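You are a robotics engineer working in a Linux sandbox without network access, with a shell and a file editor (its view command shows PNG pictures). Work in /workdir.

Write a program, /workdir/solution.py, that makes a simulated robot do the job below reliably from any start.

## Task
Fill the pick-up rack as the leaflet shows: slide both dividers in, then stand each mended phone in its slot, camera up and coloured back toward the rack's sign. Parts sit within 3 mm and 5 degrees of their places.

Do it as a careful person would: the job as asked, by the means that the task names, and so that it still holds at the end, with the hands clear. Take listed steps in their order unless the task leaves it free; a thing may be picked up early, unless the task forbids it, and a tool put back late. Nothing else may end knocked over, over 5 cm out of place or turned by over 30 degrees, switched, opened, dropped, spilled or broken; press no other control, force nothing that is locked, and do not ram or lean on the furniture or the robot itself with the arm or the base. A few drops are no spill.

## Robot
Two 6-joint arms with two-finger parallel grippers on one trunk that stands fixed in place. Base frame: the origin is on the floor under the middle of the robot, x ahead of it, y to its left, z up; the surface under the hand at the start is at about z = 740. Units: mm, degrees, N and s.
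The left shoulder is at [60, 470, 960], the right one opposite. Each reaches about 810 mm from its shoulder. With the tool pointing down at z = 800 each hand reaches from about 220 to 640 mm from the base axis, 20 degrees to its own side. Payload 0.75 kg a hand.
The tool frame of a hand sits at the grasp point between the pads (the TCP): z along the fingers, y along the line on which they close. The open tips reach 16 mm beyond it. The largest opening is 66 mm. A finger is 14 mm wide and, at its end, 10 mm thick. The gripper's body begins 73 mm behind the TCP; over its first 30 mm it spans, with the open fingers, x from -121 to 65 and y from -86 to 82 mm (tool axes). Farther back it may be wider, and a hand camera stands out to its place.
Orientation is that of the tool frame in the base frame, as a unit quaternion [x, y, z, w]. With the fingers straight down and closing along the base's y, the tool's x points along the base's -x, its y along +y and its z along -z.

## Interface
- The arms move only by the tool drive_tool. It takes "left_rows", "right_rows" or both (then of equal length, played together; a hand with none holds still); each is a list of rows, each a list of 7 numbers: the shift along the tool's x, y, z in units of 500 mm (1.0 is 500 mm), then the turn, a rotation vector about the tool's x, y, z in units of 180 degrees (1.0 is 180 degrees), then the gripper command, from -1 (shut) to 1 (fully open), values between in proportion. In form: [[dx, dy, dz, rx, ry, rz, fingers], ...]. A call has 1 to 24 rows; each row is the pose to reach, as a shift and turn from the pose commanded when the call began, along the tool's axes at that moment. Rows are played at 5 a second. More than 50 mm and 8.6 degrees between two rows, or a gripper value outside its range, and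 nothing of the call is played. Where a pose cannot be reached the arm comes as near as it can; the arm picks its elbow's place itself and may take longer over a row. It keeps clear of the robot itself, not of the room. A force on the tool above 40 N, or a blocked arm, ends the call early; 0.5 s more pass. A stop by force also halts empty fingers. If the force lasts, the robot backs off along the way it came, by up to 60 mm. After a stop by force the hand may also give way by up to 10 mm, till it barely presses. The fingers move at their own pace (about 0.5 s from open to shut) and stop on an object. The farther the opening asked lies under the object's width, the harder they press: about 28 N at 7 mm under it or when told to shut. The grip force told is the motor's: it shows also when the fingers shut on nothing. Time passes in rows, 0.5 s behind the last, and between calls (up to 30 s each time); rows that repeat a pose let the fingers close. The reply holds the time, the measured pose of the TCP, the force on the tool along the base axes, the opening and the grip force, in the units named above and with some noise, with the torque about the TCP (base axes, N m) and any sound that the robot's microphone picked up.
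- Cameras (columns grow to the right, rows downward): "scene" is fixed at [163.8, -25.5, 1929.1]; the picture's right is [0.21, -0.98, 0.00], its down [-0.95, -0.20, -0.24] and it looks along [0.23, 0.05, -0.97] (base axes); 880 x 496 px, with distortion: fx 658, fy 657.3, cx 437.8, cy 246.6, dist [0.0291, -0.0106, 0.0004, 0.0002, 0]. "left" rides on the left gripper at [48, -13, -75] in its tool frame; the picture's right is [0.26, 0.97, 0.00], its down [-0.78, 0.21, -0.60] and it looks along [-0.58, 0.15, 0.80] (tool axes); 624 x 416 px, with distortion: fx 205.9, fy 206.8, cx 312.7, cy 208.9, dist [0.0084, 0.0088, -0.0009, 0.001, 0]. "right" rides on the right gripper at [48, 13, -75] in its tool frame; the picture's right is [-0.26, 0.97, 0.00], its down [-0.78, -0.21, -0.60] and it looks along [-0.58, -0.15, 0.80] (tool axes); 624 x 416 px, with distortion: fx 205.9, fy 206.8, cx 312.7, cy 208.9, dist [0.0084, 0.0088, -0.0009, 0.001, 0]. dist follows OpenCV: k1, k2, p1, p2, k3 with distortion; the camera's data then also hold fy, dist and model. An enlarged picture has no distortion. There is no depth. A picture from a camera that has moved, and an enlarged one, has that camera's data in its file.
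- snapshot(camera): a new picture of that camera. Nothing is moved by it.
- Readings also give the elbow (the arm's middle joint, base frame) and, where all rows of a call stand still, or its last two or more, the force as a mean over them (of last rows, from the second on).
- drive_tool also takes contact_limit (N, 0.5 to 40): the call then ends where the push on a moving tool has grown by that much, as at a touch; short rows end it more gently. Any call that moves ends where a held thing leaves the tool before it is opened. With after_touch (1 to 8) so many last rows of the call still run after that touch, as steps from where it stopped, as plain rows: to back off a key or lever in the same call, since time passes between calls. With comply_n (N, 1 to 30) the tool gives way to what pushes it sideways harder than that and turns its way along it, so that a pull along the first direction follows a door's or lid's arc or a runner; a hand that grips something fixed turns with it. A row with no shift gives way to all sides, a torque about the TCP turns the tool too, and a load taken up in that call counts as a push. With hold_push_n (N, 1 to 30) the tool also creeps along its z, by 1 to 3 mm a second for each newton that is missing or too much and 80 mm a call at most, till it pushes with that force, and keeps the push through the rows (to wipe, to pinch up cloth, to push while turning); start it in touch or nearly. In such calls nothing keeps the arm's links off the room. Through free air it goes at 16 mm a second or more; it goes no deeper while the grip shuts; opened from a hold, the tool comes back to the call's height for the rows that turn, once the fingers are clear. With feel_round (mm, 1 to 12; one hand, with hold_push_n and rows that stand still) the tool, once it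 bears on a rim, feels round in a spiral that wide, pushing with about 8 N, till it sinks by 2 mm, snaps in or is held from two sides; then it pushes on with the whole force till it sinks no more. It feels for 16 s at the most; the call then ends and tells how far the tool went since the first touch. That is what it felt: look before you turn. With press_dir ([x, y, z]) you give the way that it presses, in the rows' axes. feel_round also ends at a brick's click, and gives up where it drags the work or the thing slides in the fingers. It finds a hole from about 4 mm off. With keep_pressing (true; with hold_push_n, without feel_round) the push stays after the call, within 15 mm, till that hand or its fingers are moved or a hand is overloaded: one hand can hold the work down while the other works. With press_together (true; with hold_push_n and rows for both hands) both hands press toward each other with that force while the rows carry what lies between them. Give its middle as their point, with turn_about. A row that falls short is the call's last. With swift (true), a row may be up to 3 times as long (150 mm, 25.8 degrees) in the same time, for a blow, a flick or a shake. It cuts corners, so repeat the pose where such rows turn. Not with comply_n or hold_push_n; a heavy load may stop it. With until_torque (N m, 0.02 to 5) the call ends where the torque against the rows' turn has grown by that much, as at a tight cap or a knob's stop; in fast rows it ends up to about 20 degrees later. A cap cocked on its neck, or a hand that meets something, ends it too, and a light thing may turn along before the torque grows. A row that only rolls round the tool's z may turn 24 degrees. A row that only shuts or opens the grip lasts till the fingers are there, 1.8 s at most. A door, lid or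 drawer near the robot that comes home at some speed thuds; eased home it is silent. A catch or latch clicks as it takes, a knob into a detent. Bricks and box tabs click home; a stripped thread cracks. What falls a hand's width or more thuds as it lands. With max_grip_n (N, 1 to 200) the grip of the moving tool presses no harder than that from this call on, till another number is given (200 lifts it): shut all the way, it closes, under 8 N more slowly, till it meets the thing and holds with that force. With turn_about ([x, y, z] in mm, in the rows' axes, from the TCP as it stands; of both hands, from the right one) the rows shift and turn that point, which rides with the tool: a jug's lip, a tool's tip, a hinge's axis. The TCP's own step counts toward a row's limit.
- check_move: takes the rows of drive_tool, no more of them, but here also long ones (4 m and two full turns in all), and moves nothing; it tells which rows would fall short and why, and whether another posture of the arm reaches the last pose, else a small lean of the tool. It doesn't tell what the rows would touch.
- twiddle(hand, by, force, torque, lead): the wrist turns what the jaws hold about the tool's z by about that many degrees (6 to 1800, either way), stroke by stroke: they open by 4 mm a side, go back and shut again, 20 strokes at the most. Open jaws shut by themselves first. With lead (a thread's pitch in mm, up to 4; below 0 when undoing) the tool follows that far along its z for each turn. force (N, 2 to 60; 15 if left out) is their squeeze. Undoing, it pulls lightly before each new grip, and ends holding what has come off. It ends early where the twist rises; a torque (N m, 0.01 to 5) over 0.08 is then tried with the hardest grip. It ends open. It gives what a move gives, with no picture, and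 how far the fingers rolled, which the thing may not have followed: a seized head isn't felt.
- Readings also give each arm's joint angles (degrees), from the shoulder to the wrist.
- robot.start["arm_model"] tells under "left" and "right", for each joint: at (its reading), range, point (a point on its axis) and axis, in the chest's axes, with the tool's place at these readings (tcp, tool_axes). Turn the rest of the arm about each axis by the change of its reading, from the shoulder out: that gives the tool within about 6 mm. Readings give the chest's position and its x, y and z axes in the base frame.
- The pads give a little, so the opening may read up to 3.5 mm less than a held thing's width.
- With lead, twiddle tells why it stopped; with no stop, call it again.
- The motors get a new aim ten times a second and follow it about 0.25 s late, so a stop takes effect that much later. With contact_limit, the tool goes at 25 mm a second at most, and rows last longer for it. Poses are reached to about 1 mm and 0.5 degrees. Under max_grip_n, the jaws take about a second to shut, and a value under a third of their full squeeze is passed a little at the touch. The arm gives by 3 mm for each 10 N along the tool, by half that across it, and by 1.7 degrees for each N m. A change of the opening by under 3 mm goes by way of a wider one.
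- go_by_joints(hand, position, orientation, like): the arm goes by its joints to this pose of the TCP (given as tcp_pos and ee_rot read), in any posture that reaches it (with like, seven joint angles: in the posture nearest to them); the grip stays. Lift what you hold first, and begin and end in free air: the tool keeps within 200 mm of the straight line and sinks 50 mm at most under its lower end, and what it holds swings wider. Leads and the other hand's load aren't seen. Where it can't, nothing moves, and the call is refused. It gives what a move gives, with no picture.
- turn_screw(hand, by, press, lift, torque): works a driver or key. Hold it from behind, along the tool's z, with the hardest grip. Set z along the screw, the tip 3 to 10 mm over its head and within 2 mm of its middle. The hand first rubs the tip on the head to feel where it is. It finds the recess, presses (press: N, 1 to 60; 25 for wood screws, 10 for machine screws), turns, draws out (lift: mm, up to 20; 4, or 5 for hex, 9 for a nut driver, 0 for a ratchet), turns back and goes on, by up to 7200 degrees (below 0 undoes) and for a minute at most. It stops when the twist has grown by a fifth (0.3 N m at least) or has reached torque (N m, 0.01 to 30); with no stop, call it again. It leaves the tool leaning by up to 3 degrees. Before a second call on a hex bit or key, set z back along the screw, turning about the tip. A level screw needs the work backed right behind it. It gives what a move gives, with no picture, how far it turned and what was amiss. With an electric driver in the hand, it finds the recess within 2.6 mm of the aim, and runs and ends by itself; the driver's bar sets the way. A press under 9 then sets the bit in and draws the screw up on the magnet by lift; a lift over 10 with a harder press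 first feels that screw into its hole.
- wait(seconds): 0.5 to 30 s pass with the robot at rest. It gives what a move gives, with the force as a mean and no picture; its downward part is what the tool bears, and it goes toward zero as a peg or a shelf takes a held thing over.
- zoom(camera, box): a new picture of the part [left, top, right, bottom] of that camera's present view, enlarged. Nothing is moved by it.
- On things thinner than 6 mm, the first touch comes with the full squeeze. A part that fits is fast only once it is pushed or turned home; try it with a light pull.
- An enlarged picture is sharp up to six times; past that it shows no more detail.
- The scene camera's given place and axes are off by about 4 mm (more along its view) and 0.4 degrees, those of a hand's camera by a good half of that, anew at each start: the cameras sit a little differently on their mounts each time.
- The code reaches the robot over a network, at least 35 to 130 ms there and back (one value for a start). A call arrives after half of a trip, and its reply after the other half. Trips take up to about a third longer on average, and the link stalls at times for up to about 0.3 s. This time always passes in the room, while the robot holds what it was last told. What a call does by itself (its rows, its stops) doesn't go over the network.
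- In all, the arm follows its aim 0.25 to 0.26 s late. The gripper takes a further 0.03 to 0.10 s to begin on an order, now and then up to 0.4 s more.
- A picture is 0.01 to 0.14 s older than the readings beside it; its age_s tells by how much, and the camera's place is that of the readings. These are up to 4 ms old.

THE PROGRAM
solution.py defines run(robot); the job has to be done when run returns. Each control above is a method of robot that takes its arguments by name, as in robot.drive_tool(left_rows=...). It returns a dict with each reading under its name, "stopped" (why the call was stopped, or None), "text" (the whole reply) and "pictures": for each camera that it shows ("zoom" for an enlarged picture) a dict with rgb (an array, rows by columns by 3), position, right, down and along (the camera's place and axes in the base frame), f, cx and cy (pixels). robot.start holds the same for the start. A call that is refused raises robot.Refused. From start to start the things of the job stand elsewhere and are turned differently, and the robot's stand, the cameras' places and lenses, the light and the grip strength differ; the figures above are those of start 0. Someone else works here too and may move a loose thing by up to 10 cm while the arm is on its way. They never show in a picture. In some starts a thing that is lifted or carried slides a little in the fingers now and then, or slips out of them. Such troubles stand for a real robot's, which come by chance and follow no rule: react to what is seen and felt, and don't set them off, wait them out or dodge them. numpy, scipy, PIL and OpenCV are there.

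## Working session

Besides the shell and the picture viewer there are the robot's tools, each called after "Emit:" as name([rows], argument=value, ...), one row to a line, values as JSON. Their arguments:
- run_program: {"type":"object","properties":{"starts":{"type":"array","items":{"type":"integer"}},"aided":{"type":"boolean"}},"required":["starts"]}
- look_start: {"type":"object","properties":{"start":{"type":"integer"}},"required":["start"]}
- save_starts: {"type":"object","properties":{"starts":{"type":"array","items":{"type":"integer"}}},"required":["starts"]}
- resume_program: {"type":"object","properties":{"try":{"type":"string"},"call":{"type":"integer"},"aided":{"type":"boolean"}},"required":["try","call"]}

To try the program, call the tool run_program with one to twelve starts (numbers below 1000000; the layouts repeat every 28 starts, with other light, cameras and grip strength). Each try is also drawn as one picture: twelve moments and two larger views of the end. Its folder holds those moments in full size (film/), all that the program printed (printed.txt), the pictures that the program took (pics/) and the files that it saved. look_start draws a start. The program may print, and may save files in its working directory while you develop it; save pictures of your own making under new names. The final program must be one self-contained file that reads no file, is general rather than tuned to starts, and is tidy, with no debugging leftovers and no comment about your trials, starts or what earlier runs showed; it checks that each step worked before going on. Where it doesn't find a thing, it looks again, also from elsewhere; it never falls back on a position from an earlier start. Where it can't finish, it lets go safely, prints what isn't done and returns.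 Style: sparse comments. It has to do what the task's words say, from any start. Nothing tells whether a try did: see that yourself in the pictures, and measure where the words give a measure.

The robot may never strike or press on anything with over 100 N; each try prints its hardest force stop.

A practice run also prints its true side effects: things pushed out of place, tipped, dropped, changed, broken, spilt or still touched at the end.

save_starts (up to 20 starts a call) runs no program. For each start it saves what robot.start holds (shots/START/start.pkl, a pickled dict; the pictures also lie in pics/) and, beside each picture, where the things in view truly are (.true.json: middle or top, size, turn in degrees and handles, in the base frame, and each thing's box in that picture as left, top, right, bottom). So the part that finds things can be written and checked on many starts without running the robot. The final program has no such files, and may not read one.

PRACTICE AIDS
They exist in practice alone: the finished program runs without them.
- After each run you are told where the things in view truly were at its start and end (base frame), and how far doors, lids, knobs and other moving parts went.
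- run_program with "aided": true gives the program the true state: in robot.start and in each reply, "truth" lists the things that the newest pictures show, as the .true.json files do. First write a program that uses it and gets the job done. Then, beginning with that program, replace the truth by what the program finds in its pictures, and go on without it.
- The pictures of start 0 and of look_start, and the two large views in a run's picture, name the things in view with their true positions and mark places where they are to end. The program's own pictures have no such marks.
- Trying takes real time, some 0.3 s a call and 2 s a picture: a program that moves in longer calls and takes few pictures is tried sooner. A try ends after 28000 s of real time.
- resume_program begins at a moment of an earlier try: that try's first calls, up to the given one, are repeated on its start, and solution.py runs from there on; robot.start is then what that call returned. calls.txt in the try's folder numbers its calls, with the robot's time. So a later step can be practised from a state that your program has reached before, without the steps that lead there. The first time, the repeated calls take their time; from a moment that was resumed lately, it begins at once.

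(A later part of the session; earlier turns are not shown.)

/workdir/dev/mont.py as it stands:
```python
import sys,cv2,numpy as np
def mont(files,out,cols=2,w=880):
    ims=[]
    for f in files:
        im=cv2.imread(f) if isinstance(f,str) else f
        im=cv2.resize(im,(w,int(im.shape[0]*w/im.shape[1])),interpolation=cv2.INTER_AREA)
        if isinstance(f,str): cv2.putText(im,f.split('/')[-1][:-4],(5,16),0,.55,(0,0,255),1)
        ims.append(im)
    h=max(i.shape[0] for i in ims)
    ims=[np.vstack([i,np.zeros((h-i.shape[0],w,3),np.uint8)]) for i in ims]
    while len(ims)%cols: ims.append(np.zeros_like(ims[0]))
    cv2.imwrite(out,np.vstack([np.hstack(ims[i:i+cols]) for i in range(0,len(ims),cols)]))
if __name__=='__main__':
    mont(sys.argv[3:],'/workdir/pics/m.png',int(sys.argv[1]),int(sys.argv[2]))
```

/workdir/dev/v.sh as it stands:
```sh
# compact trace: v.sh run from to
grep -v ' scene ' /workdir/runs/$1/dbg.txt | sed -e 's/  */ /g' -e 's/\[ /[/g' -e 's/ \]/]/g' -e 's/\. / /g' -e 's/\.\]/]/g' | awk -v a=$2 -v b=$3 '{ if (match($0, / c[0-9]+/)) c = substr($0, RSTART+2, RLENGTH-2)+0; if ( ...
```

View /workdir/pics/m.png

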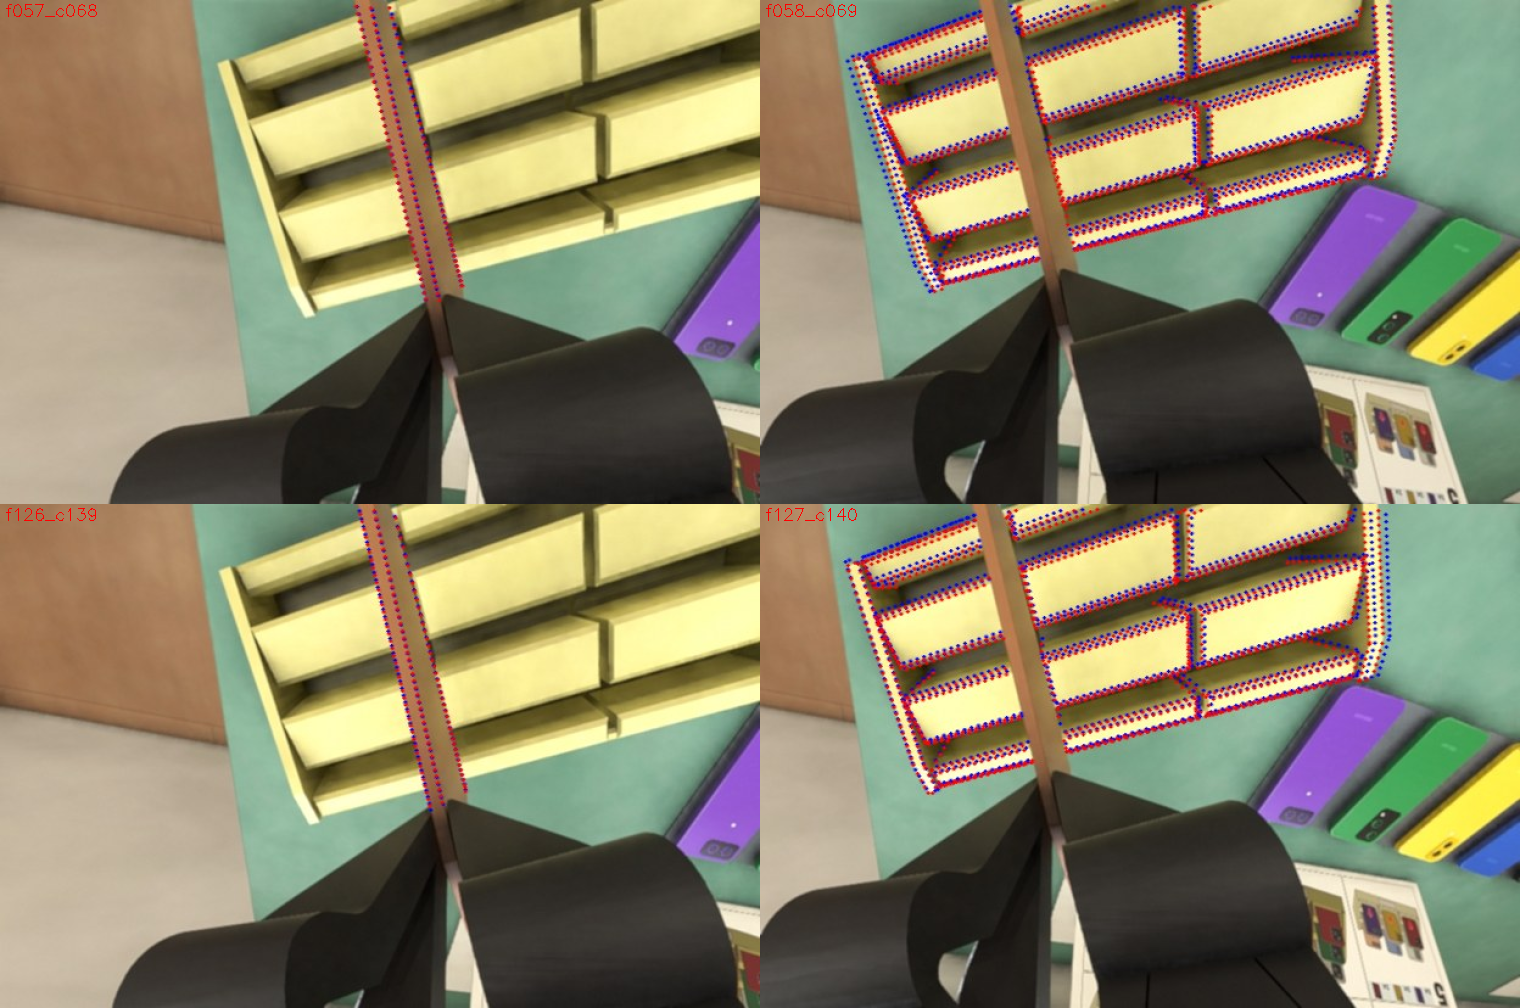

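```bash
cd /workdir/dev; sh v.sh 014_start1 462 670 150 | grep -v 'grip c'
```

```text
 line c462 right at [524.8 -189.9 895.3] off [-0.6 -0.3 -1.6 -0 -0 -0.2] F [18.1 10.1 -2.5] w 21.4
 f330 c463 right rack q 0.83 d [-0.4 3.9 -0.9 0.1 -0.1 -0.7] err [-13.2 7.2 -0.4] yaw -2.5 (tilt 1/0)
 f331 c464 right left divider q 0.68 col 0.6 d [-0.1 -1.4 0.1 0.1 -0.2 -0.3] err [-11 6.9 0.1] yaw -2.9 (tilt 1/1)
 CHECK left divider [1.1 2 0.1] 2.3 mm 0.3 deg TRUE [-0.3 1.2 0] tilt 1
 > straighten 464 t 432.0 left divider
 go c464-465 right at [528.5 -184.7 897.9] q [29 37 67 3 66 1] off [1.7 -0.6 -1 0.1 0.4 0.2] w 21.4
 line c466 right at [531 -183.3 882.2] off [-0.4 1 -2 -0.1 -0.5 0.2] F [0.7 0.7 5.3] w 21.4
 f332 c467 right rack q 0.80 d [0.8 -0.5 0.6 0.3 -0.3 0] err [-14.5 6.5 0.1] yaw -2.6 (tilt 1/0)
 f333 c468 right left divider q 0.71 col 0.9 d [-0.7 -0.2 0.2 0.1 0.2 0.1] err [-12.5 6.5 0.6] yaw -2.6 (tilt 1/1)
 CHECK left divider [0.7 1.8 0.2] 1.9 mm 0.2 deg TRUE [-0.3 1.2 0] tilt 1
 line c469 right at [530.6 -183 872.9] off [-1.3 1.6 -2.5 -0.3 0.1 -0] F [2.2 2.3 6] w 21.4
 line c470 right at [534.3 -180.7 849.3] off [-1.4 0.5 -0.5 -0.1 -0.4 -0.2] F [2.5 1.4 5.3] w 21.4
 HOLD right flat final tip [-0 22.4 84.7] dir [-0 1.8 -9.8] q [29 41 68 3 59 0]
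 line c472 right at [535.4 -180.8 854.4] off [0.7 -0.5 -1.1 0 0.1 0] F [8.2 3.6 -7.8] w 2.3 foot [1.5 0.4 5.6]
 > seat 472 t 439.5 left divider
 f334 c473 right left divider q 0.76 col 0.5 d [0.2 -4.2 1.9 -2 -0 0.1] err [-14.7 7 2.4] yaw -2.4 (tilt 2/0)
 f335 c474 right rack q 0.77 d [-0.6 0.1 0.3 -0.1 -0.1 0.1] err [-15.4 6.4 0.4] yaw -2.6 (tilt 1/0)
 line c475 right at [533.4 -178.7 853] off [0.7 -0.9 0.1 0.1 0.2 0.2] F [20.4 10.7 -2.6] w 2.3 foot [0.9 -0.9 3.8]
 line c476 right at [533.4 -178.7 847] off [-0.5 -0.9 -3.6 0.1 -0 0.2] F [1.2 -0.3 5.8] w 2.3 foot [1 -0.3 1.6]
 f336 c477 right left divider q 0.77 col 0.8 d [0.1 -4.3 1.7 -2.3 -0.1 0.1] err [-16.6 8 2.6] yaw -2.7 (tilt 2/1)
 f337 c478 right rack q 0.79 d [0.7 1.1 -0.5 -0 0.1 -0.2] err [-15.9 6.3 -0.1] yaw -2.9 (tilt 1/0)
 line c479 right at [534.6 -179 851.9] off [0.9 0.7 1.4 0 0.3 -0.1] F [20.1 9.9 -3.4] w 2.3 foot [-0.7 -1.2 2.6]
 line c480 right at [534.6 -179 845.9] off [-2.5 -0 -3.8 -0.1 -0.7 -0.1] F [6.7 2.8 12.1] w 2.3 foot [-0.1 2.7 2]
 f338 c481 right left divider q 0.77 col 0.9 d [-0.4 -2.5 1.4 -1.1 0.1 -0.3] err [-16.7 7.1 2.6] yaw -2.2 (tilt 1/0)
 f339 c482 right rack q 0.78 d [-1.9 1.3 -0.4 -0.1 0.4 -0.5] err [-18.1 6.4 -0.6] yaw -2.5 (tilt 2/0)
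 line c484 right at [523.3 -182.7 888.6] off [-0.6 -0.9 -0.6 -0.4 -0.2 -0.1] F [18.5 10.6 -3.9] w 21.1
 f340 c485 right rack q 0.82 d [-0.8 0.7 -0.1 0.1 -0.2 -0.2] err [-18.7 7.6 -0.6] yaw -2.8 (tilt 2/0)
 f341 c486 right left divider q 0.75 col 0.7 d [0.2 -1 0.2 0 0.1 0.2] err [-18.6 7.5 0.2] yaw -2.6 (tilt 2/0)
 CHECK left divider [-0.2 -0.9 0.2] 1.0 mm 0.3 deg TRUE [-0.3 0.5 0] tilt 0
 > pick 486 t 447.6 white phone
 go c486-487 right at [290 -700 1030] q [-47 -6 104 3 82 -8] off [-1.9 -1.8 9.4 -0.5 1.4 -0.2] w 21.1
 go c487-489 left at [362.9 231.2 830.3] q [-42 20 109 2 48 140] off [3.7 4 -5.6 -0.5 1.6 0.7] w 66.0
 f342 c490 left white phone q 0.93 col 0.2 plain 0.96 end 4.90 d [3.8 -0.1 3.3 0.4 -0.4 0.2] err [4.6 13.7 1.3] yaw -0.5 (tilt 1/0)
 line c491 left at [362.4 228.7 790.4] off [-0.4 -1.1 -2.2 -0 0.2 -0.3] F [3.3 -2.1 6.3] w 66.0
 f343 c492 left white phone q 0.93 col 0.2 plain 0.79 end 4.90 d [0.1 -0.6 0.1 -0.4 0.2 0] err [3.6 14.5 0.8] yaw -0.5 (tilt 0/0)
 line c493 left at [361.9 228.7 780.4] off [-0.4 -0 -0.1 -0 -0.3 0] F [-8.8 8.5 4.7] w 66.0
 line c494 left at [362 228.7 762.4] off [0.4 0.8 -0.6 -0.1 0 0.1] F [-0.3 -1.3 7.8] w 66.0
 HOLD left wide tip [0 0.4 -8.9] dir [0 0 -10] q [-42 30 110 1 38 140]
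 line c496 left at [363.5 228.1 808.1] off [1 -0.5 -2.8 -0.3 0.4 -0] F [-0.2 0.8 -10.6] w 58.3
 f344 c497 left white phone q 0.93 col 0.3 d [0.2 -1 0.9 0.1 -0.1 -0.1] err [4.7 14.4 1.1] yaw -0.5 (tilt 1/0)
 > hand_over 497 t 467.8 left
 go c497-498 left at [425.5 16.4 908.5] q [-61 30 90 53 27 133] off [-3.3 -0.4 3 0.1 -0.4 -0] w 58.3
 f345 c499 left white phone q 0.88 col 0.6 d [-0.2 0.2 0 -0 -0.1 -0] err [9.2 16.1 3.1] yaw 0.4 (tilt 46/46)
 go c500-501 right at [422.6 -99.7 949.2] q [27 22 110 105 49 89] off [-1.1 -4.3 0.3 0.3 -1.1 -0.5] w 32.4
 f346 c502 right white phone q 0.21 col 1.8 d [8.5 -3.1 3.9 0.6 -0.8 2] err [0.2 13.5 0.2] yaw 1.0 (tilt 46/46)
 f347 c502 right white phone q 0.28 col 1.2 d [14.7 9 3.3 -0.4 1 -2.9] err [0.9 1.1 6] yaw -1.4 (tilt 46/46)
Trying again: the white phone is not where it was.
 > recover 502 t 478.1
 go c502-503 right at [290 -700 1030] q [-47 -7 104 4 83 -7] off [0.3 1.8 4.3 -1.4 0.8 -0.2] w 32.4
 go c503-504 left at [366.3 158.4 998.7] q [-48 17 79 1 84 133] off [-3 -0.4 -3.3 -0.1 0.8 0.4] w 58.3
 > hand_over 518 t 487.1 left
 go c518-519 left at [452 -33.3 896] q [-67 47 64 61 48 147] off [1.5 -1 2.1 -0.3 0.1 -0.4] w 58.3
 f366 c520 left white phone q 0.86 col 0.7 d [-0 -3.2 -5.4 -0.3 -0 -0.1] err [12.8 17.8 2.6] yaw -0.3 (tilt 54/53)
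 go c521-522 right at [470.6 -135.9 957] q [23 23 93 62 50 20] off [4.3 -1.1 0.3 0.5 0.3 -0.1] w 66.1
 f367 c523 right white phone q 0.09 col 2.0 d [-3.2 -4.7 2 1.5 -0.9 -2.5] err [11.8 24 4.6] yaw -3.9 (tilt 54/54)
 f368 c523 right white phone q 0.09 col 2.5 d [-11.2 -10 0.6 0.1 -0.9 5.3] err [16.3 32.2 6.6] yaw 4.0 (tilt 53/54)
Trying again: the white phone is not where it was.
 > recover 523 t 506.0
 go c523-524 right at [290 -700 1030] q [-47 -7 104 3 83 -7] off [-0.3 0.3 0.9 -0.3 0.2 -0.3] w 66.1
 go c524-525 left at [366.3 158.5 998.7] q [-48 18 78 0 84 146] off [0.7 -0.7 2.5 0.3 -0.2 0] w 58.3
 > hand_over 541 t 513.9 left
 STOPPED 542 stopped in row 11 (left hand): the held thing left the tool; the commanded pose is now the measured one
Trying again: the white phone has left the left hand.
 > recover 542 t 527.8
 go c542-545 left at [290 700 1030] q [42 -6 104 1 82 -1] off [2.5 0 3 0.4 1.5 -0.9] w 0.1
 > pick 562 t 538.1 white phone
 go c563-565 left at [421.3 -11 831.7] q [-58 50 59 8 55 -18] off [6.6 -1.2 7.2 -0.7 1.1 0.4] w 65.4
 f410 c566 left white phone q 0.70 col 0.1 plain 0.37 end 4.94 d [-9.2 11 4.6 2.1 0.2 -0.1] err [15.5 14.8 0.3] yaw 0.3 (tilt 11/10)
 f411 c566 left white phone q 0.70 col 0.1 plain 0.37 end 4.94 d [-9.2 11 4.6 2.2 0.2 -0.1] err [15.6 14.8 0.2] yaw 0.3 (tilt 11/10)
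 line c567 left at [432.1 -21.7 789] off [1.1 0.8 0.2 -0.1 0.4 -0.1] F [-12.9 18.5 3.9] w 65.4
 f412 c568 left white phone q 0.63 col 0.1 plain 0.39 end 4.73 d [-1 -1.9 -1.5 0.6 0.3 -0.2] err [2.1 12.9 -8.2] yaw 0.4 (tilt 11/10)
 f413 c568 left white phone q 0.63 col 0.1 plain 0.38 end 4.73 d [-1 -1.9 -1.5 0.6 0.3 -0.2] err [2.1 12.9 -8.2] yaw 0.4 (tilt 11/10)
 line c569 left at [432.3 -21.9 778.2] off [-8.8 -1.1 -4.9 0.4 -1.4 -0.2] F [-3.9 6.8 4.7] w 65.4
 line c570 left at [432.3 -21.9 778.2] off [0.9 1.6 0.5 -0.3 0.1 -0.1] F [1.5 -1.4 3.6] w 65.4
 line c571 left at [429.2 -19.4 789.5] off [5.8 1.4 6.7 -0.1 1.4 -0.2] F [16.4 -23.5 -6.1] w 65.4
 line c572 left at [432.3 -21.9 778.2] off [0.8 0.1 -1.2 0.2 0.1 -0.3] F [-12.9 19.7 4.2] w 65.4
 line c573 left at [437.1 -25.6 761.2] off [0 -0.6 -0.3 0 -0.4 0.3] F [-10.5 14.3 4.6] w 65.4
 HOLD left wide tip [-0 -11.7 -3.8] dir [0 5.1 -8.6] q [-56 59 53 9 48 -16]
 line c575 left at [437.5 -26.2 806] off [-1.7 0.8 1 -0 -0.3 -0.5] F [7.9 -13.7 -9.2] w 58.5
 f414 c576 left white phone q 0.65 col 0.2 d [-0.3 -4.2 1.6 1 -0.6 0] err [-3 12.7 -7.3] yaw 0.0 (tilt 9/10)
 f415 c576 left white phone q 0.65 col 0.2 d [-0.3 -4.2 1.6 1 -0.6 0] err [-3 12.7 -7.3] yaw 0.0 (tilt 9/10)
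 > hand_over 576 t 568.7 left
 go c576-577 left at [417 -70.9 926.4] q [-62 39 70 30 29 6] off [4.2 -4.4 3.5 0.4 0.5 -0.2] w 58.5
 f416 c578 left white phone q 0.57 col 0.3 d [-0.1 0.4 -0.3 0.3 0.3 0.1] err [0.8 9.8 -4.9] yaw -0.4 (tilt 30/30)
 f417 c578 left white phone q 0.56 col 0.3 d [-0 0.4 -0.3 0.3 0.3 0.1] err [0.8 9.8 -4.9] yaw -0.4 (tilt 30/30)
 go c578-579 right at [435.9 -201 947.1] q [11 22 108 83 65 15] off [-1.2 1.9 1.9 -0.1 0.7 1] w 66.1
 f418 c580 right white phone q 0.39 col 0.4 d [5.2 -8.8 3.5 -3.6 -4.4 -1.6] err [-7.9 18.2 -6.3] yaw -1.7 (tilt 25/30)
 f419 c580 right white phone q 0.68 col 0.2 d [14.6 -11.7 2.8 -4.2 -5.8 0.1] err [-16 19 -11.9] yaw 0.1 (tilt 24/30)
 line c581 right at [434.7 -174.4 936.1] off [0.9 -2.6 1.6 0.4 0.1 0.8] F [-8.7 -4.4 4.1] w 66.1
 f420 c582 right white phone q 0.36 col 0.4 d [3.1 -5.1 4.4 -3.8 -4.6 -0.8] err [-6.1 15.1 -3.7] yaw -0.8 (tilt 25/30)
 f421 c582 right white phone q 0.70 col 0.2 d [15.3 -6.7 4.6 -4.3 -6.3 0.4] err [-16.7 13.9 -9.7] yaw 0.4 (tilt 24/30)
 line c583 right at [434.5 -165.2 932.5] off [-0.7 3.5 -4 -0.5 -0.2 -0.3] F [-13 -10.5 4.6] w 66.1
 line c584 right at [434.5 -165.2 932.5] off [-1.9 3.7 -1.5 -0.5 -0.2 -0.2] F [2.6 -5.9 6.8] w 66.1
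 line c585 right at [434.6 -176.2 937.3] off [9.3 -1.8 1 1 0.6 -1.3] F [13.4 6.6 -6.8] w 66.1
 line c586 right at [434.5 -165.2 932.5] off [1.3 3.6 -2.3 -0.6 0 -0.1] F [-12.6 -10.3 5.5] w 66.0
 line c587 right at [434.5 -165.2 932.5] off [-0.5 3.4 -1.5 -0.6 -0.5 -0.1] F [4.5 -4.8 6.9] w 65.7
 line c588 right at [434.6 -176.2 937.3] off [1.5 -1.2 2.3 0.6 0.2 -0] F [13.6 5.3 -6.3] w 65.8
 line c589 right at [434.5 -165.2 932.5] off [-0.6 -0.4 0.5 -0.5 -0.4 -0.2] F [-11.9 -7.7 4.8] w 65.7
 line c590 right at [434.4 -135.9 919.8] off [-14.6 3.9 -10.3 -0.7 -1.6 -0.3] F [-7.2 -19.4 2.6] w 65.8
 line c591 right at [434.4 -135.9 919.8] off [3.4 -1.8 2 0.4 0.2 -0.4] F [15.4 4.7 -6.7] w 65.8
 line c594 right at [430.2 -184.5 946] off [1.2 -1.9 0.3 0.2 0.2 0.2] F [14.4 5.5 -7.1] w 65.7
Trying again: the fingers did not get the white phone.
 > recover 594 t 591.5
 go c594-595 right at [290 -700 1030] q [-47 -6 105 4 82 -7] off [-2.7 -1.6 8.8 -0.8 0.7 0.3] w 65.7
 go c595-596 left at [359 153.5 993.3] q [-48 18 78 0 84 7] off [-1.4 1.4 -1.9 -0.2 -0.5 0.1] w 58.3
 > hand_over 611 t 598.3 left
 go c611-612 left at [436.9 26.5 906.9] q [-33 50 60 -64 75 26] off [-1.4 2.5 1.7 -0.7 0.5 0.2] w 58.3
 f440 c613 left white phone q 0.22 col 0.9 d [0.5 -4.2 -4.5 -8.8 -1.6 -1.7] err [-8.2 4.1 -9.1] yaw -1.7 (tilt 66/75)
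 f441 c613 left white phone q 0.20 col 0.9 d [0.8 -4.8 -3.8 -9.2 -1.1 -0.9] err [-8.1 4.7 -8.5] yaw -0.3 (tilt 66/75)
 go c614-616 right at [459.2 -93.2 954.1] q [26 30 82 64 61 -141] off [-8.2 -2.7 1.6 -0.6 -0.4 -0.6] w 31.8
 f442 c617 right white phone q 0.07 col 1.3 d [-3.5 2.1 -1.1 -0.7 0.5 -2.5] err [-1.3 1.9 -11.4] yaw -5.2 (tilt 63/75)
 f443 c617 right white phone q 0.12 col 0.4 d [-1.3 10.2 -14.3 -1.5 0.3 0.1] err [-8 -11.2 -16.7] yaw 0.3 (tilt 63/75)
Trying again: the white phone is not where it was.
 > recover 617 t 621.1
 go c617-619 right at [290 -700 1030] q [-47 -7 106 3 82 -9] off [5.1 -1 7.3 -0.2 1.1 -1.1] w 31.8
 go c619-620 left at [354.8 148.7 991.1] q [-48 18 78 -1 84 26] off [-0.8 -1.4 -1 0.4 -0.4 0.2] w 58.3
 > hand_over 634 t 631.2 left
 go c634-635 left at [422.5 -5.9 903.9] q [-43 40 67 -37 56 51] off [3.6 -1.8 -0.3 0 0.4 0.1] w 58.3
 f462 c636 left white phone q 0.21 col 1.0 d [0.1 -3.1 -0.9 -12.3 -0.4 -0.3] err [-14.5 -2.7 -6.3] yaw -0.5 (tilt 17/37)
 f463 c636 left white phone q 0.19 col 1.0 d [0.6 6.1 -9.7 -8.2 -1.4 -0.3] err [-15.3 -13.1 -13.7] yaw -0.6 (tilt 17/37)
 go c636-638 right at [389.3 -135.6 918] q [28 20 129 132 56 116] off [-4 -4.1 2.7 -0.2 -0.8 0.2] w 31.8
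 f464 c639 right white phone q 0.22 col 0.4 d [6.2 1.6 4.6 3.6 -7.2 -1.5] err [-17.3 -7.3 1.4] yaw -3.7 (tilt 25/36)
 f465 c639 right white phone q 0.15 col 0.4 d [12.1 16.4 3.2 2.1 -0.9 -3.5] err [-20.3 -23 3.1] yaw -4.8 (tilt 18/36)
Trying again: the white phone is not where it was.
 > recover 639 t 649.3
 go c639-641 right at [290 -700 1030] q [-49 -7 105 3 83 -10] off [2.6 -1.2 6.1 -0.4 1.7 -0.9] w 31.8
 go c641-642 left at [349.3 142.7 990.4] q [-48 18 78 -0 84 52] off [0.6 1.2 -1 -0 -0.2 0.7] w 58.3
 > hand_over 657 t 659.2 left
 go c657-658 left at [418.9 -10.1 891] q [-40 41 73 -56 50 68] off [-0.7 0.7 2.6 0.1 -0.3 0.2] w 58.3
 f485 c659 left white phone q 0.09 col 2.3 d [-0 -1.8 -0.8 -4.2 0.4 0.2] err [-13.8 -4.2 -5.6] yaw -0.4 (tilt 24/29)
 f486 c659 left white phone q 0.12 col 1.8 d [-0.4 0.3 -9.7 -7.2 0.7 0.9] err [-15.5 -9.2 -13] yaw 0.4 (tilt 22/29)
 go c659-661 right at [411 -142 930] q [22 19 118 100 52 143] off [-3 -2.8 1.5 0.1 -0.5 0.2] w 31.8
 f487 c662 right white phone q 0.22 col 1.0 d [-0.5 3.1 5.7 3.5 -4.4 2.6] err [-10.5 -6.5 3.3] yaw 0.5 (tilt 32/29)
 f488 c662 right white phone q 0.33 col 1.1 d [-2.1 30 9.3 5.4 0.9 2.1] err [-1.8 -30.1 13.6] yaw 1.9 (tilt 30/29)
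Giving up: the white phone is not where it was.
 go c662-663 left at [348.3 141.2 991] q [-48 18 78 0 84 68] off [-0.1 -2.4 1.9 0.4 0.3 0.5] w 58.3
 go c663-665 right at [290 -700 1030] q [-48 -8 105 3 82 -9] off [1.3 -1.1 3.1 0.1 -0 -0.6] w 31.8
Not in place: white phone, blue phone, orange phone, green phone, pink phone, black phone, red phone, yellow phone, purple phone.
```

```bash
cd /workdir/runs/014_start1; python3 ../../dev/mont.py 3 520 f344* f345* f366* f412* f414* f416* f441* f463* f486*; grep -n "^54[0-3]\|^49[5-9]" calls.txt | cut -c1-250
```

```text
495:495 466.4 s drive_tool
496:496 467.8 s drive_tool
497:497 467.9 s zoom
498:498 471.4 s drive_tool
499:499 471.5 s zoom
540:540 523.1 s zoom
541:541 523.9 s zoom
542:542 527.8 s drive_tool
543:543 532.8 s drive_tool
```

View /workdir/pics/m.png

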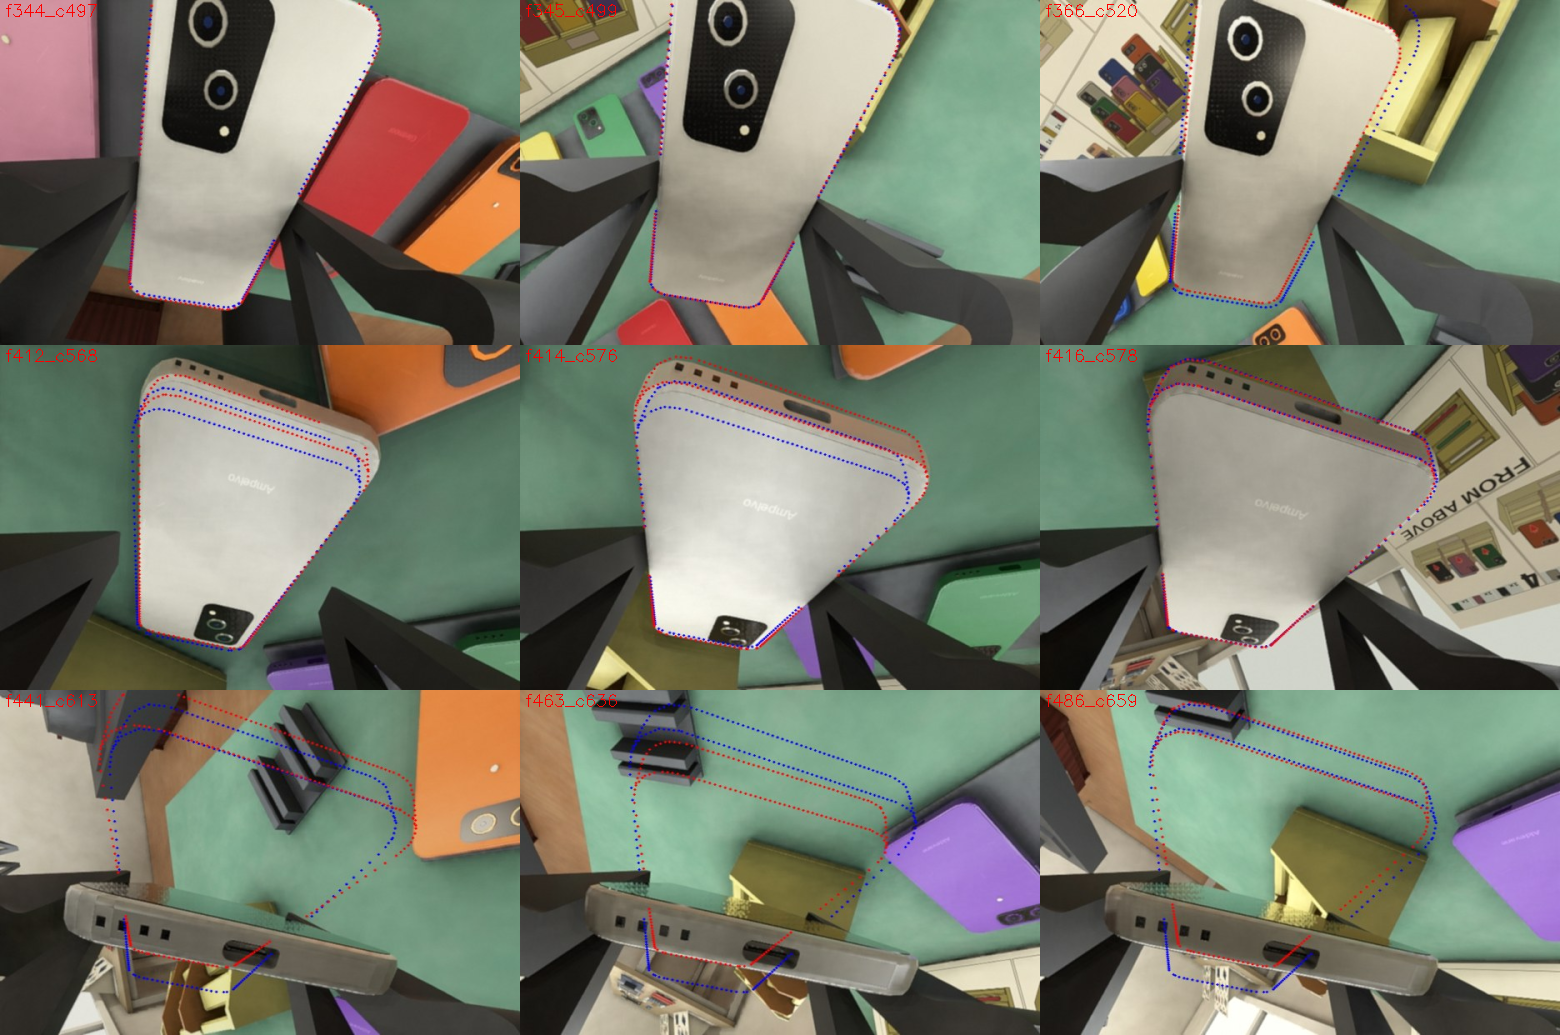

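```bash
cd /workdir/dev; sh v.sh 014_start5 38 440 130 | grep -E ' rack |CHECK|Trying|HOLD|divider q' | sed -e 's/ d \[[^]]*\]//' -e 's/ right / /' | awk '{printf "%s\n", $0}' | cut -c1-110 | head -90
```

```text
 f048 c39 rack q 0.80 err [0.2 0.8 0.1] yaw 0.2 (tilt 0/0)
 f049 c41 rack q 0.74 err [1.6 2 2.1] yaw 0.1 (tilt 0/0)
 f058 c59 right divider q 0.58 col 0.4 err [-2.4 -0.4 0.6] yaw 0.5 (tilt 2/2)
 f059 c59 right divider q 0.28 col 0.4 err [-2.4 0.6 12.8] yaw -178.9 (tilt 0/2)
 f060 c62 right divider q 0.88 col 0.2 err [-6.1 -0.1 0.3] yaw -0.8 (tilt 4/2)
 f061 c64 right divider q 0.77 col 0.4 err [-3.2 1.3 2.2] yaw 0.2 (tilt 3/2)
 HOLD flat final tip [0 20.7 81.6] dir [-0 0.1 -10] q [51 30 90 -3 63 79]
 f062 c69 right divider q 0.81 col 0.4 err [-2.6 0.8 2.9] yaw -0.6 (tilt 3/2)
 f063 c71 right divider q 0.81 col 0.3 err [-3.7 -1.7 4.8] yaw -0.7 (tilt 0/1)
 f064 c72 rack q 0.72 err [-0.1 -0.7 1.1] yaw -0.1 (tilt 0/0)
Trying again: the divider does not go in.
 f098 c107 right divider q 0.81 col 0.3 err [-5.7 -3 4.6] yaw 0.2 (tilt 1/1)
 f099 c108 rack q 0.72 err [-1.6 -1.1 0.8] yaw -0.1 (tilt 0/0)
Trying again: the divider does not go in.
 f133 c143 right divider q 0.80 col 0.3 err [-4.7 -1.9 4] yaw 0.1 (tilt 1/1)
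 f134 c144 rack q 0.73 err [-0.2 -0.8 0.5] yaw -0.1 (tilt 0/0)
Trying again: the divider does not go in.
 f168 c183 right divider q 0.78 col 0.3 err [-5.4 -1.7 3.9] yaw 0.3 (tilt 1/2)
 f169 c184 rack q 0.72 err [-1.6 -0.3 0.5] yaw -0.1 (tilt 0/0)
 f170 c189 right divider q 0.76 col 0.6 err [-4.2 -2.2 4.2] yaw 0.0 (tilt 0/0)
 f171 c190 rack q 0.73 err [-1.3 -0.4 0.1] yaw 0.2 (tilt 0/0)
 f172 c194 right divider q 0.78 col 0.7 err [-3.6 -2.5 3.6] yaw 0.2 (tilt 0/1)
 f173 c195 rack q 0.61 err [-1 -0.9 0] yaw 0.5 (tilt 0/0)
 f174 c195 rack q 0.61 err [-1 -0.9 0.1] yaw 0.5 (tilt 0/0)
 f175 c198 right divider q 0.78 col 0.6 err [-4.4 -2.1 2.8] yaw -0.7 (tilt 0/0)
 f176 c199 rack q 0.74 err [-1 -0.8 -0.7] yaw -0.1 (tilt 0/0)
 f177 c205 right divider q 0.79 col 0.5 err [-3.7 -1.4 3.8] yaw -0.0 (tilt 0/0)
 f178 c206 rack q 0.73 err [-1.1 -0.8 0.2] yaw 0.1 (tilt 0/0)
 f179 c209 rack q 0.74 err [-2 -1 -0.1] yaw 0.1 (tilt 0/0)
 f180 c210 right divider q 0.77 col 0.5 err [-5 -2.5 -0.3] yaw -0.1 (tilt 0/0)
 CHECK divider [-0.5 -3.2 0.1] 3.2 mm 0.2 deg TRUE [-0.1 0.2 0] tilt 0
 f181 c213 rack q 0.73 err [-1.3 0.5 0.6] yaw 0.1 (tilt 0/0)
 f182 c214 right divider q 0.74 col 0.6 err [-4.4 -1.2 0.3] yaw -0.2 (tilt 0/0)
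 CHECK divider [-0.4 -3.3 0.1] 3.3 mm 0.3 deg TRUE [-0.1 0.2 0] tilt 0
 HOLD flat final tip [0 20.1 83.8] dir [-0 0 -10] q [15 30 88 -1 61 -18]
 f183 c219 right divider q 0.78 col 0.7 err [-6 -3.6 -0.1] yaw 0.0 (tilt 2/1)
 f184 c220 rack q 0.60 err [-2.6 -0.7 -0.8] yaw 0.2 (tilt 0/0)
 f185 c220 rack q 0.61 err [-2.6 -0.7 -0.8] yaw 0.2 (tilt 0/0)
 f186 c226 right divider q 0.76 col 0.6 err [-4.9 -2.3 1.1] yaw -0.8 (tilt 1/0)
 f187 c227 rack q 0.72 err [-1.7 -0.3 0.6] yaw -0.1 (tilt 0/0)
 f188 c230 right divider q 0.77 col 0.6 err [-6.5 -4.2 1.7] yaw -0.8 (tilt 1/1)
 f189 c231 rack q 0.72 err [-3 -1.6 0.5] yaw -0.1 (tilt 0/0)
 f190 c235 right divider q 0.76 col 0.5 err [-5.2 -4 1.9] yaw -1.2 (tilt 1/1)
 f191 c236 rack q 0.73 err [-1.1 -1.5 1] yaw -0.6 (tilt 0/0)
 f192 c241 rack q 0.73 err [-2.1 -1 1.6] yaw -0.7 (tilt 0/0)
 f193 c242 right divider q 0.70 col 0.1 err [-0.9 -1.2 1.3] yaw -0.4 (tilt 1/0)
 CHECK divider [0.4 1.5 0.1] 1.6 mm 1.2 deg TRUE [-0.5 0.1 0] tilt 0
Trying again: the left divider is not to be seen.
 f220 c263 left divider q 0.66 col 0.4 err [-2.5 -4.2 -0.3] yaw -1.4 (tilt 3/2)
 f221 c263 left divider q 0.31 col 0.4 err [-2.2 -3.3 13.9] yaw 179.9 (tilt 4/2)
 f222 c266 left divider q 0.82 col 0.1 err [-3.7 0.8 -0.1] yaw -0.7 (tilt 2/2)
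 f223 c268 left divider q 0.80 col 0.5 err [-3.5 -0.1 0.5] yaw -0.6 (tilt 2/2)
 HOLD flat final tip [-0 21.4 81.2] dir [0 0 -10] q [51 32 86 -1 60 78]
 f224 c274 left divider q 0.83 col 0.4 err [-4.4 0.8 1.6] yaw -0.5 (tilt 2/2)
 f225 c276 left divider q 0.78 col 0.3 err [-6.6 -3.7 2.6] yaw -1.1 (tilt 2/1)
 f226 c277 rack q 0.73 err [-2.8 -1.2 1.6] yaw -0.9 (tilt 0/0)
Trying again: the left divider does not go in.
 f260 c315 left divider q 0.66 col 0.2 err [-15.2 -8.4 1.7] yaw -2.5 (tilt 7/21)
 f261 c315 left divider q 0.67 col 0.2 err [-12.7 -6.7 0.8] yaw -1.8 (tilt 15/21)
 f262 c316 rack q 0.76 err [-3.4 -0.1 1.7] yaw -0.6 (tilt 0/0)
Trying again: the left divider does not go in.
 f288 c349 left divider q 0.56 col 0.3 err [-20.1 -11.8 0.6] yaw -4.1 (tilt 5/26)
 f289 c349 left divider q 0.59 col 0.3 err [-13.9 -7.9 -1.3] yaw -2.9 (tilt 14/26)
 f290 c350 rack q 0.75 err [-1.3 -0.8 0.2] yaw -0.1 (tilt 0/0)
Trying again: the left divider does not go in.
 f315 c382 left divider q 0.44 col 0.4 err [-20.6 -13.9 -3.8] yaw -3.9 (tilt 4/25)
 f316 c382 left divider q 0.49 col 0.4 err [-17.8 -12 -5.2] yaw -3.3 (tilt 12/25)
 f317 c383 rack q 0.74 err [-1.4 -1.2 0.4] yaw 0.1 (tilt 0/0)
Trying again: no way to pass the left divider on.
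Trying again: no way to pass the left divider on.
```

```bash
cd /workdir/dev; python3 - <<'E'
import pickle, json, glob, numpy as np
np.set_printoptions(suppress=True, precision=1, linewidth=200)
f=glob.glob('/workdir/shots/5/**/*.true.json',recursive=True)[0]
for t in json.load(open(f)) if isinstance(json.load(open(f)),list) else json.load(open(f))['things']:
    if any(k in t['name'] for k in ('divider','rack','white')): print(t)
L=pickle.load(open('/workdir/runs/014_start5/log.pkl','rb'))
d=[e for e in L if 'reply' in e]
print(d[30]['reply'].keys()); print(d[30]['reply']['text'][:900])
E
sh v.sh 014_start5 238 275 150 | grep -v grip; grep -E 'scene rack' ../runs/014_start5/dbg.txt | cut -c1-120; cat ../runs/014_start5/printed.txt | head -3
```

```text
{'name': 'pick-up rack', 'centre': [471.0, -333.0, 788.0], 'size': [258.0, 116.0, 97.0], 'yaw': -56.0, 'tilt': 0, 'foot_top_z': [740.0, 837.0], 'box': [491, 289, 652, 410]}
{'name': 'rack divider', 'centre': [351.0, -79.0, 796.0], 'size': [3.0, 105.0, 104.0], 'yaw': -115.0, 'tilt': 2, 'foot_top_z': [744.0, 848.0], 'box': [398, 261, 454, 289]}
{'name': 'rack divider', 'centre': [334.0, -116.0, 796.0], 'size': [3.0, 105.0, 104.0], 'yaw': -115.0, 'tilt': 2, 'foot_top_z': [744.0, 848.0], 'box': [401, 282, 459, 309]}
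{'name': 'white mended phone', 'centre': [351.0, 183.0, 755.0], 'size': [59.0, 125.0, 8.0], 'yaw': -88.0, 'tilt': 0, 'foot_top_z': [751.0, 759.0], 'box': [322, 156, 385, 208]}
{'name': 'divider stand', 'centre': [342.0, -99.0, 752.0], 'size': [72.0, 70.0, 24.0], 'yaw': -115.0, 'tilt': 0, 'foot_top_z': [740.0, 764.0], 'box': [409, 279, 450, 315]}
dict_keys(['stopped', 'text', 't', 'left_tcp_pos', 'left_ee_rot', 'left_wrist_force', 'left_torque', 'left_gripper_width', 'left_grip_force', 'left_joint angles', 'left_elbow', 'right_tcp_pos', 'right_ee_rot', 'right_wrist_force', 'right_torque', 'right_gripper_width', 'right_grip_force', 'right_joint angles', 'right_elbow', "right joints allow a turn about the tool's z of", 'chest position', 'chest axes', 'truth'])
t: 119.9
left_tcp_pos: [284.1, 698.0, 1022.4]
left_ee_rot: [-0.368, 0.93, -0.004, -0.008]
left_wrist_force: [2.9, 2.4, -0.2]
left_torque: [-0.03, 0.03, -0.02]
left_gripper_width: 66.1
left_grip_force: 0.1
left_joint angles: [-45.6, -6.3, 0.0, 104.6, 0.0, 82.8, -2.3]
left_elbow: [79.3, 488.9, 1263.9]
right_tcp_pos: [514.1, -355.0, 938.8]
right_ee_rot: [-0.274, 0.961, 0.006, 0.016]
right_wrist_force: [2.4, 0.6, 5.4]
right_torque: [0.01, 0.44, 0.01]
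right_gripper_width: 2.5
right_grip_force: 22.0
right_joint angles: [13.9, 22.8, 0.0, 81.9, 0.7, 73.4, -18.1]
right_elbow: [226.8, -432.3, 1213.4]
right joints allow a turn about the tool's z of: [190.0, -150.0]
chest position: [-0.9, 0.3, 960.5]
chest axes: [[1.0, 0.0, 0.0], [0.0, 1.0, 0.0], [0.0, 0.0, 1.0]]
 line c238 right at [524.2 -347.6 845.5] off [-1.2 -0.7 -1.7 0.2 -0.6 -0.3] F [11.7 1.4 13.5] w 2.7 foot [1.1 2.2 -0.5]
 line c240 right at [522.9 -350.5 892.2] off [-4.8 1.3 -1.9 -0.2 -0.3 0.3] F [-0.6 0 -9.8] w 21.3
 f192 c241 right rack q 0.73 d [0.7 3.5 0.6 0.1 -0.2 1] err [-2.1 -1 1.6] yaw -0.7 (tilt 0/0)
 f193 c242 right right divider q 0.70 col 0.1 d [0.3 -0.6 0.1 0.1 -1.1 -0.6] err [-0.9 -1.2 1.3] yaw -0.4 (tilt 1/0)
 CHECK right divider [0.4 1.5 0.1] 1.6 mm 1.2 deg TRUE [-0.5 0.1 0] tilt 0
 > search 242 t 212.3 left divider
Trying again: the left divider is not to be seen.
 > recover 242 t 212.3
 go c242-243 right at [290 -700 1030] q [-45 -6 104 -0 83 2] off [1.4 -0.3 6.1 -0.6 1.1 0.1] w 21.3
 > pick 261 t 216.3 left divider
 go c261-262 right at [353.8 -214.7 898] q [18 11 127 72 53 -56] off [-0.8 0.8 0.4 0.4 0.2 -0.2] w 21.3
 f220 c263 right left divider q 0.66 col 0.4 d [4.5 -1.3 -6 -0.5 -1.4 -1.7] err [-2.5 -4.2 -0.3] yaw -1.4 (tilt 3/2)
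 f221 c263 right left divider q 0.31 col 0.4 d [-1.3 1.4 8.1 0.7 0 -0.3] err [-2.2 -3.3 13.9] yaw 179.9 (tilt 4/2)
 go c264-265 right at [365.4 -103.9 912.7] q [50 25 82 -1 70 77] off [-1.4 2.6 -4.4 -0 -0.9 -0.1] w 26.5
 f222 c266 right left divider q 0.82 col 0.1 d [-3.5 -2.4 0 1 -0.6 0.7] err [-3.7 0.8 -0.1] yaw -0.7 (tilt 2/2)
 line c267 right at [364 -95.9 879.4] off [1.3 -0.2 -0.9 0.2 0 -0.1] F [2.1 2.2 6.1] w 26.5
 f223 c268 right left divider q 0.80 col 0.5 d [0.5 0.5 0.6 -0 0.1 0] err [-3.5 -0.1 0.5] yaw -0.6 (tilt 2/2)
 line c269 right at [364.5 -96.5 870] off [2.3 1.2 -0.5 -0.4 0.1 -0.1] F [1.8 2.7 7] w 26.5
 line c270 right at [365.3 -95.7 844] off [1.2 -2.8 -0.9 0 -0.1 -0.3] F [1.3 2.8 6.1] w 26.5
 line c271 right at [365.3 -95.7 844] off [-0.4 -1.9 1.8 0.3 -0.2 -0.2] F [-9.5 -12 1] w 26.5
 HOLD right flat final tip [-0 21.4 81.2] dir [0 0 -10] q [51 32 86 -1 60 78]
 line c273 right at [365.3 -97.2 887.2] off [0.3 -2.4 -1 -0.3 -0.1 -0.3] F [-1.2 0.3 -9] w 2.4 foot [-233.5 40 40.3]
 f224 c274 right left divider q 0.83 col 0.4 d [0.8 -2 0.7 -1.3 -0.5 0.2] err [-4.4 0.8 1.6] yaw -0.5 (tilt 2/2)
 > insert 274 t 245.3 left divider
 go c274-275 right at [478.3 -277.8 957] q [24 21 81 1 77 -13] off [0.3 -0.1 0.5 -0.6 0.3 -0.2] w 2.4
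  f001 c5 scene rack q 0.32 d [ -2.7  -0.2 -15.6   3.9   1.5   1.7] err [ -4.8 -11.4 -15.2] yaw 179.7 (tilt 4/0)
  f002 c5 scene rack q 0.59 d [ 0.5 11.6  6.   0.2 -0.5  2. ] err [ 1.3 -6.   6.5] yaw 0.0 (tilt 1/0)
  f003 c6 scene rack q 0.15 d [-13.6  -1.4  -2.9  -1.1  -2.8  -1.4] err [-6.3 73.4 -2.4] yaw 89.6 (tilt 3/0)
  f004 c6 scene rack q 0.26 d [-17.5   2.    4.    0.6   1.4  -1.4] err [20.7 91.2  4.5] yaw -90.4 (tilt 1/0)
  f005 c7 scene rack q 0.13 d [20.4 -3.8  8.1 -0.8 -1.8  4.4] err [279.6 239.3   8.6] yaw 150.4 (tilt 2/0)
  f006 c7 scene rack q 0.14 d [-19.6   1.1   9.2  -0.3   2.4   2.4] err [277.9 238.1   9.7] yaw -31.6 (tilt 2/0)
  f007 c8 scene rack q 0.12 d [-4.6 -4.1  8.8  0.6 -1.   1.1] err [-65.2 914.8   9.3] yaw -126.9 (tilt 1/0)
  f008 c8 scene rack q 0.07 d [ 7.3  5.8  8.5 -0.2  1.1  2.7] err [-62.4 915.8   9. ] yaw 54.7 (tilt 1/0)
  f065 c79 scene rack q 0.65 d [-1.4 -0.3  3.4  0.2  0.4  0. ] err [-1.1 -0.   4.3] yaw -0.1 (tilt 0/0)
  f100 c114 scene rack q 0.65 d [-1.2  1.3  3.4  0.3  0.6  0.1] err [-1.1  0.2  4.1] yaw 0.0 (tilt 0/0)
  f135 c154 scene rack q 0.66 d [-1.4  0.2  2.6  0.1  0.5  0.1] err [-0.7  0.2  3.2] yaw 0.0 (tilt 0/0)
  f194 c245 scene rack q 0.64 d [ 0.1  2.4  0.4 -0.1  0.1  0.4] err [-0.1  0.4  2.1] yaw -0.4 (tilt 0/0)
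  f227 c287 scene rack q 0.30 d [ -1.4   1.6 -13.6   0.1   1.4  -1.6] err [-35.  -23.1 -12. ] yaw 0.5 (tilt 2/0)
  f228 c287 scene rack q 0.29 d [ -0.5   2.9 -15.4   0.8   0.9  -1.7] err [-34.2 -23.  -13.9] yaw 0.3 (tilt 1/0)
  f229 c288 scene rack q 0.27 d [-3.2  1.7  0.   2.1  2.3  0.2] err [-9.7 -8.   0.5] yaw 179.3 (tilt 3/0)
  f230 c288 scene rack q 0.69 d [ 0.4 12.9 -1.4  0.3 -0.2  0.9] err [ 0.   0.1 -0.9] yaw -0.1 (tilt 0/0)
  f231 c289 scene rack q 0.10 d [ 4.7 -0.4 -2.9 -0.3 -2.1  0.4] err [229.6 218.4  -2.4] yaw 145.4 (tilt 2/0)
  f232 c289 scene rack q 0.14 d [ 0.5 -1.   5.5 -0.   1.8  0.7] err [228.5 213.5   5.9] yaw -34.3 (tilt 2/0)
  f233 c290 scene rack q 0.11 d [-3.2 -6.2  7.7  0.6  0.6 -0.5] err [-114.8  889.5    8.2] yaw -130.5 (tilt 1/0)
  f234 c290 scene rack q 0.10 d [ 2.2  7.5 10.1 -0.2  0.2  3.4] err [-115.1  890.4   10.6] yaw 53.4 (tilt 0/0)
  f235 c291 scene rack q 0.10 d [  0.6 -17.6   0.7   0.   -0.1  -0.9] err [70.1 41.2  1.2] yaw 169.1 (tilt 0/0)
  f236 c291 scene rack q 0.07 d [ 3.4 -3.4  2.9  0.1 -1.3 -0.4] err [52.4 29.4  3.3] yaw -10.4 (tilt 1/0)
  f263 c324 scene rack q 0.71 d [ 0.6  6.9  0.6  0.1 -0.1 -0.1] err [-1.3 -0.6  2.2] yaw 0.4 (tilt 0/0)
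  f291 c358 scene rack q 0.72 d [ 0.6  6.8  1.3 -0.1 -0.   0.6] err [-0.3 -0.1  1.5] yaw 0.5 (tilt 0/0)
  f318 c386 scene rack q 0.71 d [-0.1  1.8  0.8 -0.1  0.1  0.3] err [-0.1  0.   1.2] yaw 0.5 (tilt 0/0)
  f342 c410 scene rack q 0.71 d [-0.1 -0.1  0.1  0.   0.   0. ] err [-0.3 -0.2  1. ] yaw 0.5 (tilt 0/0)
Trying again: the right divider does not go in.
Trying again: the right divider does not go in.
Trying again: the right divider does not go in.
```

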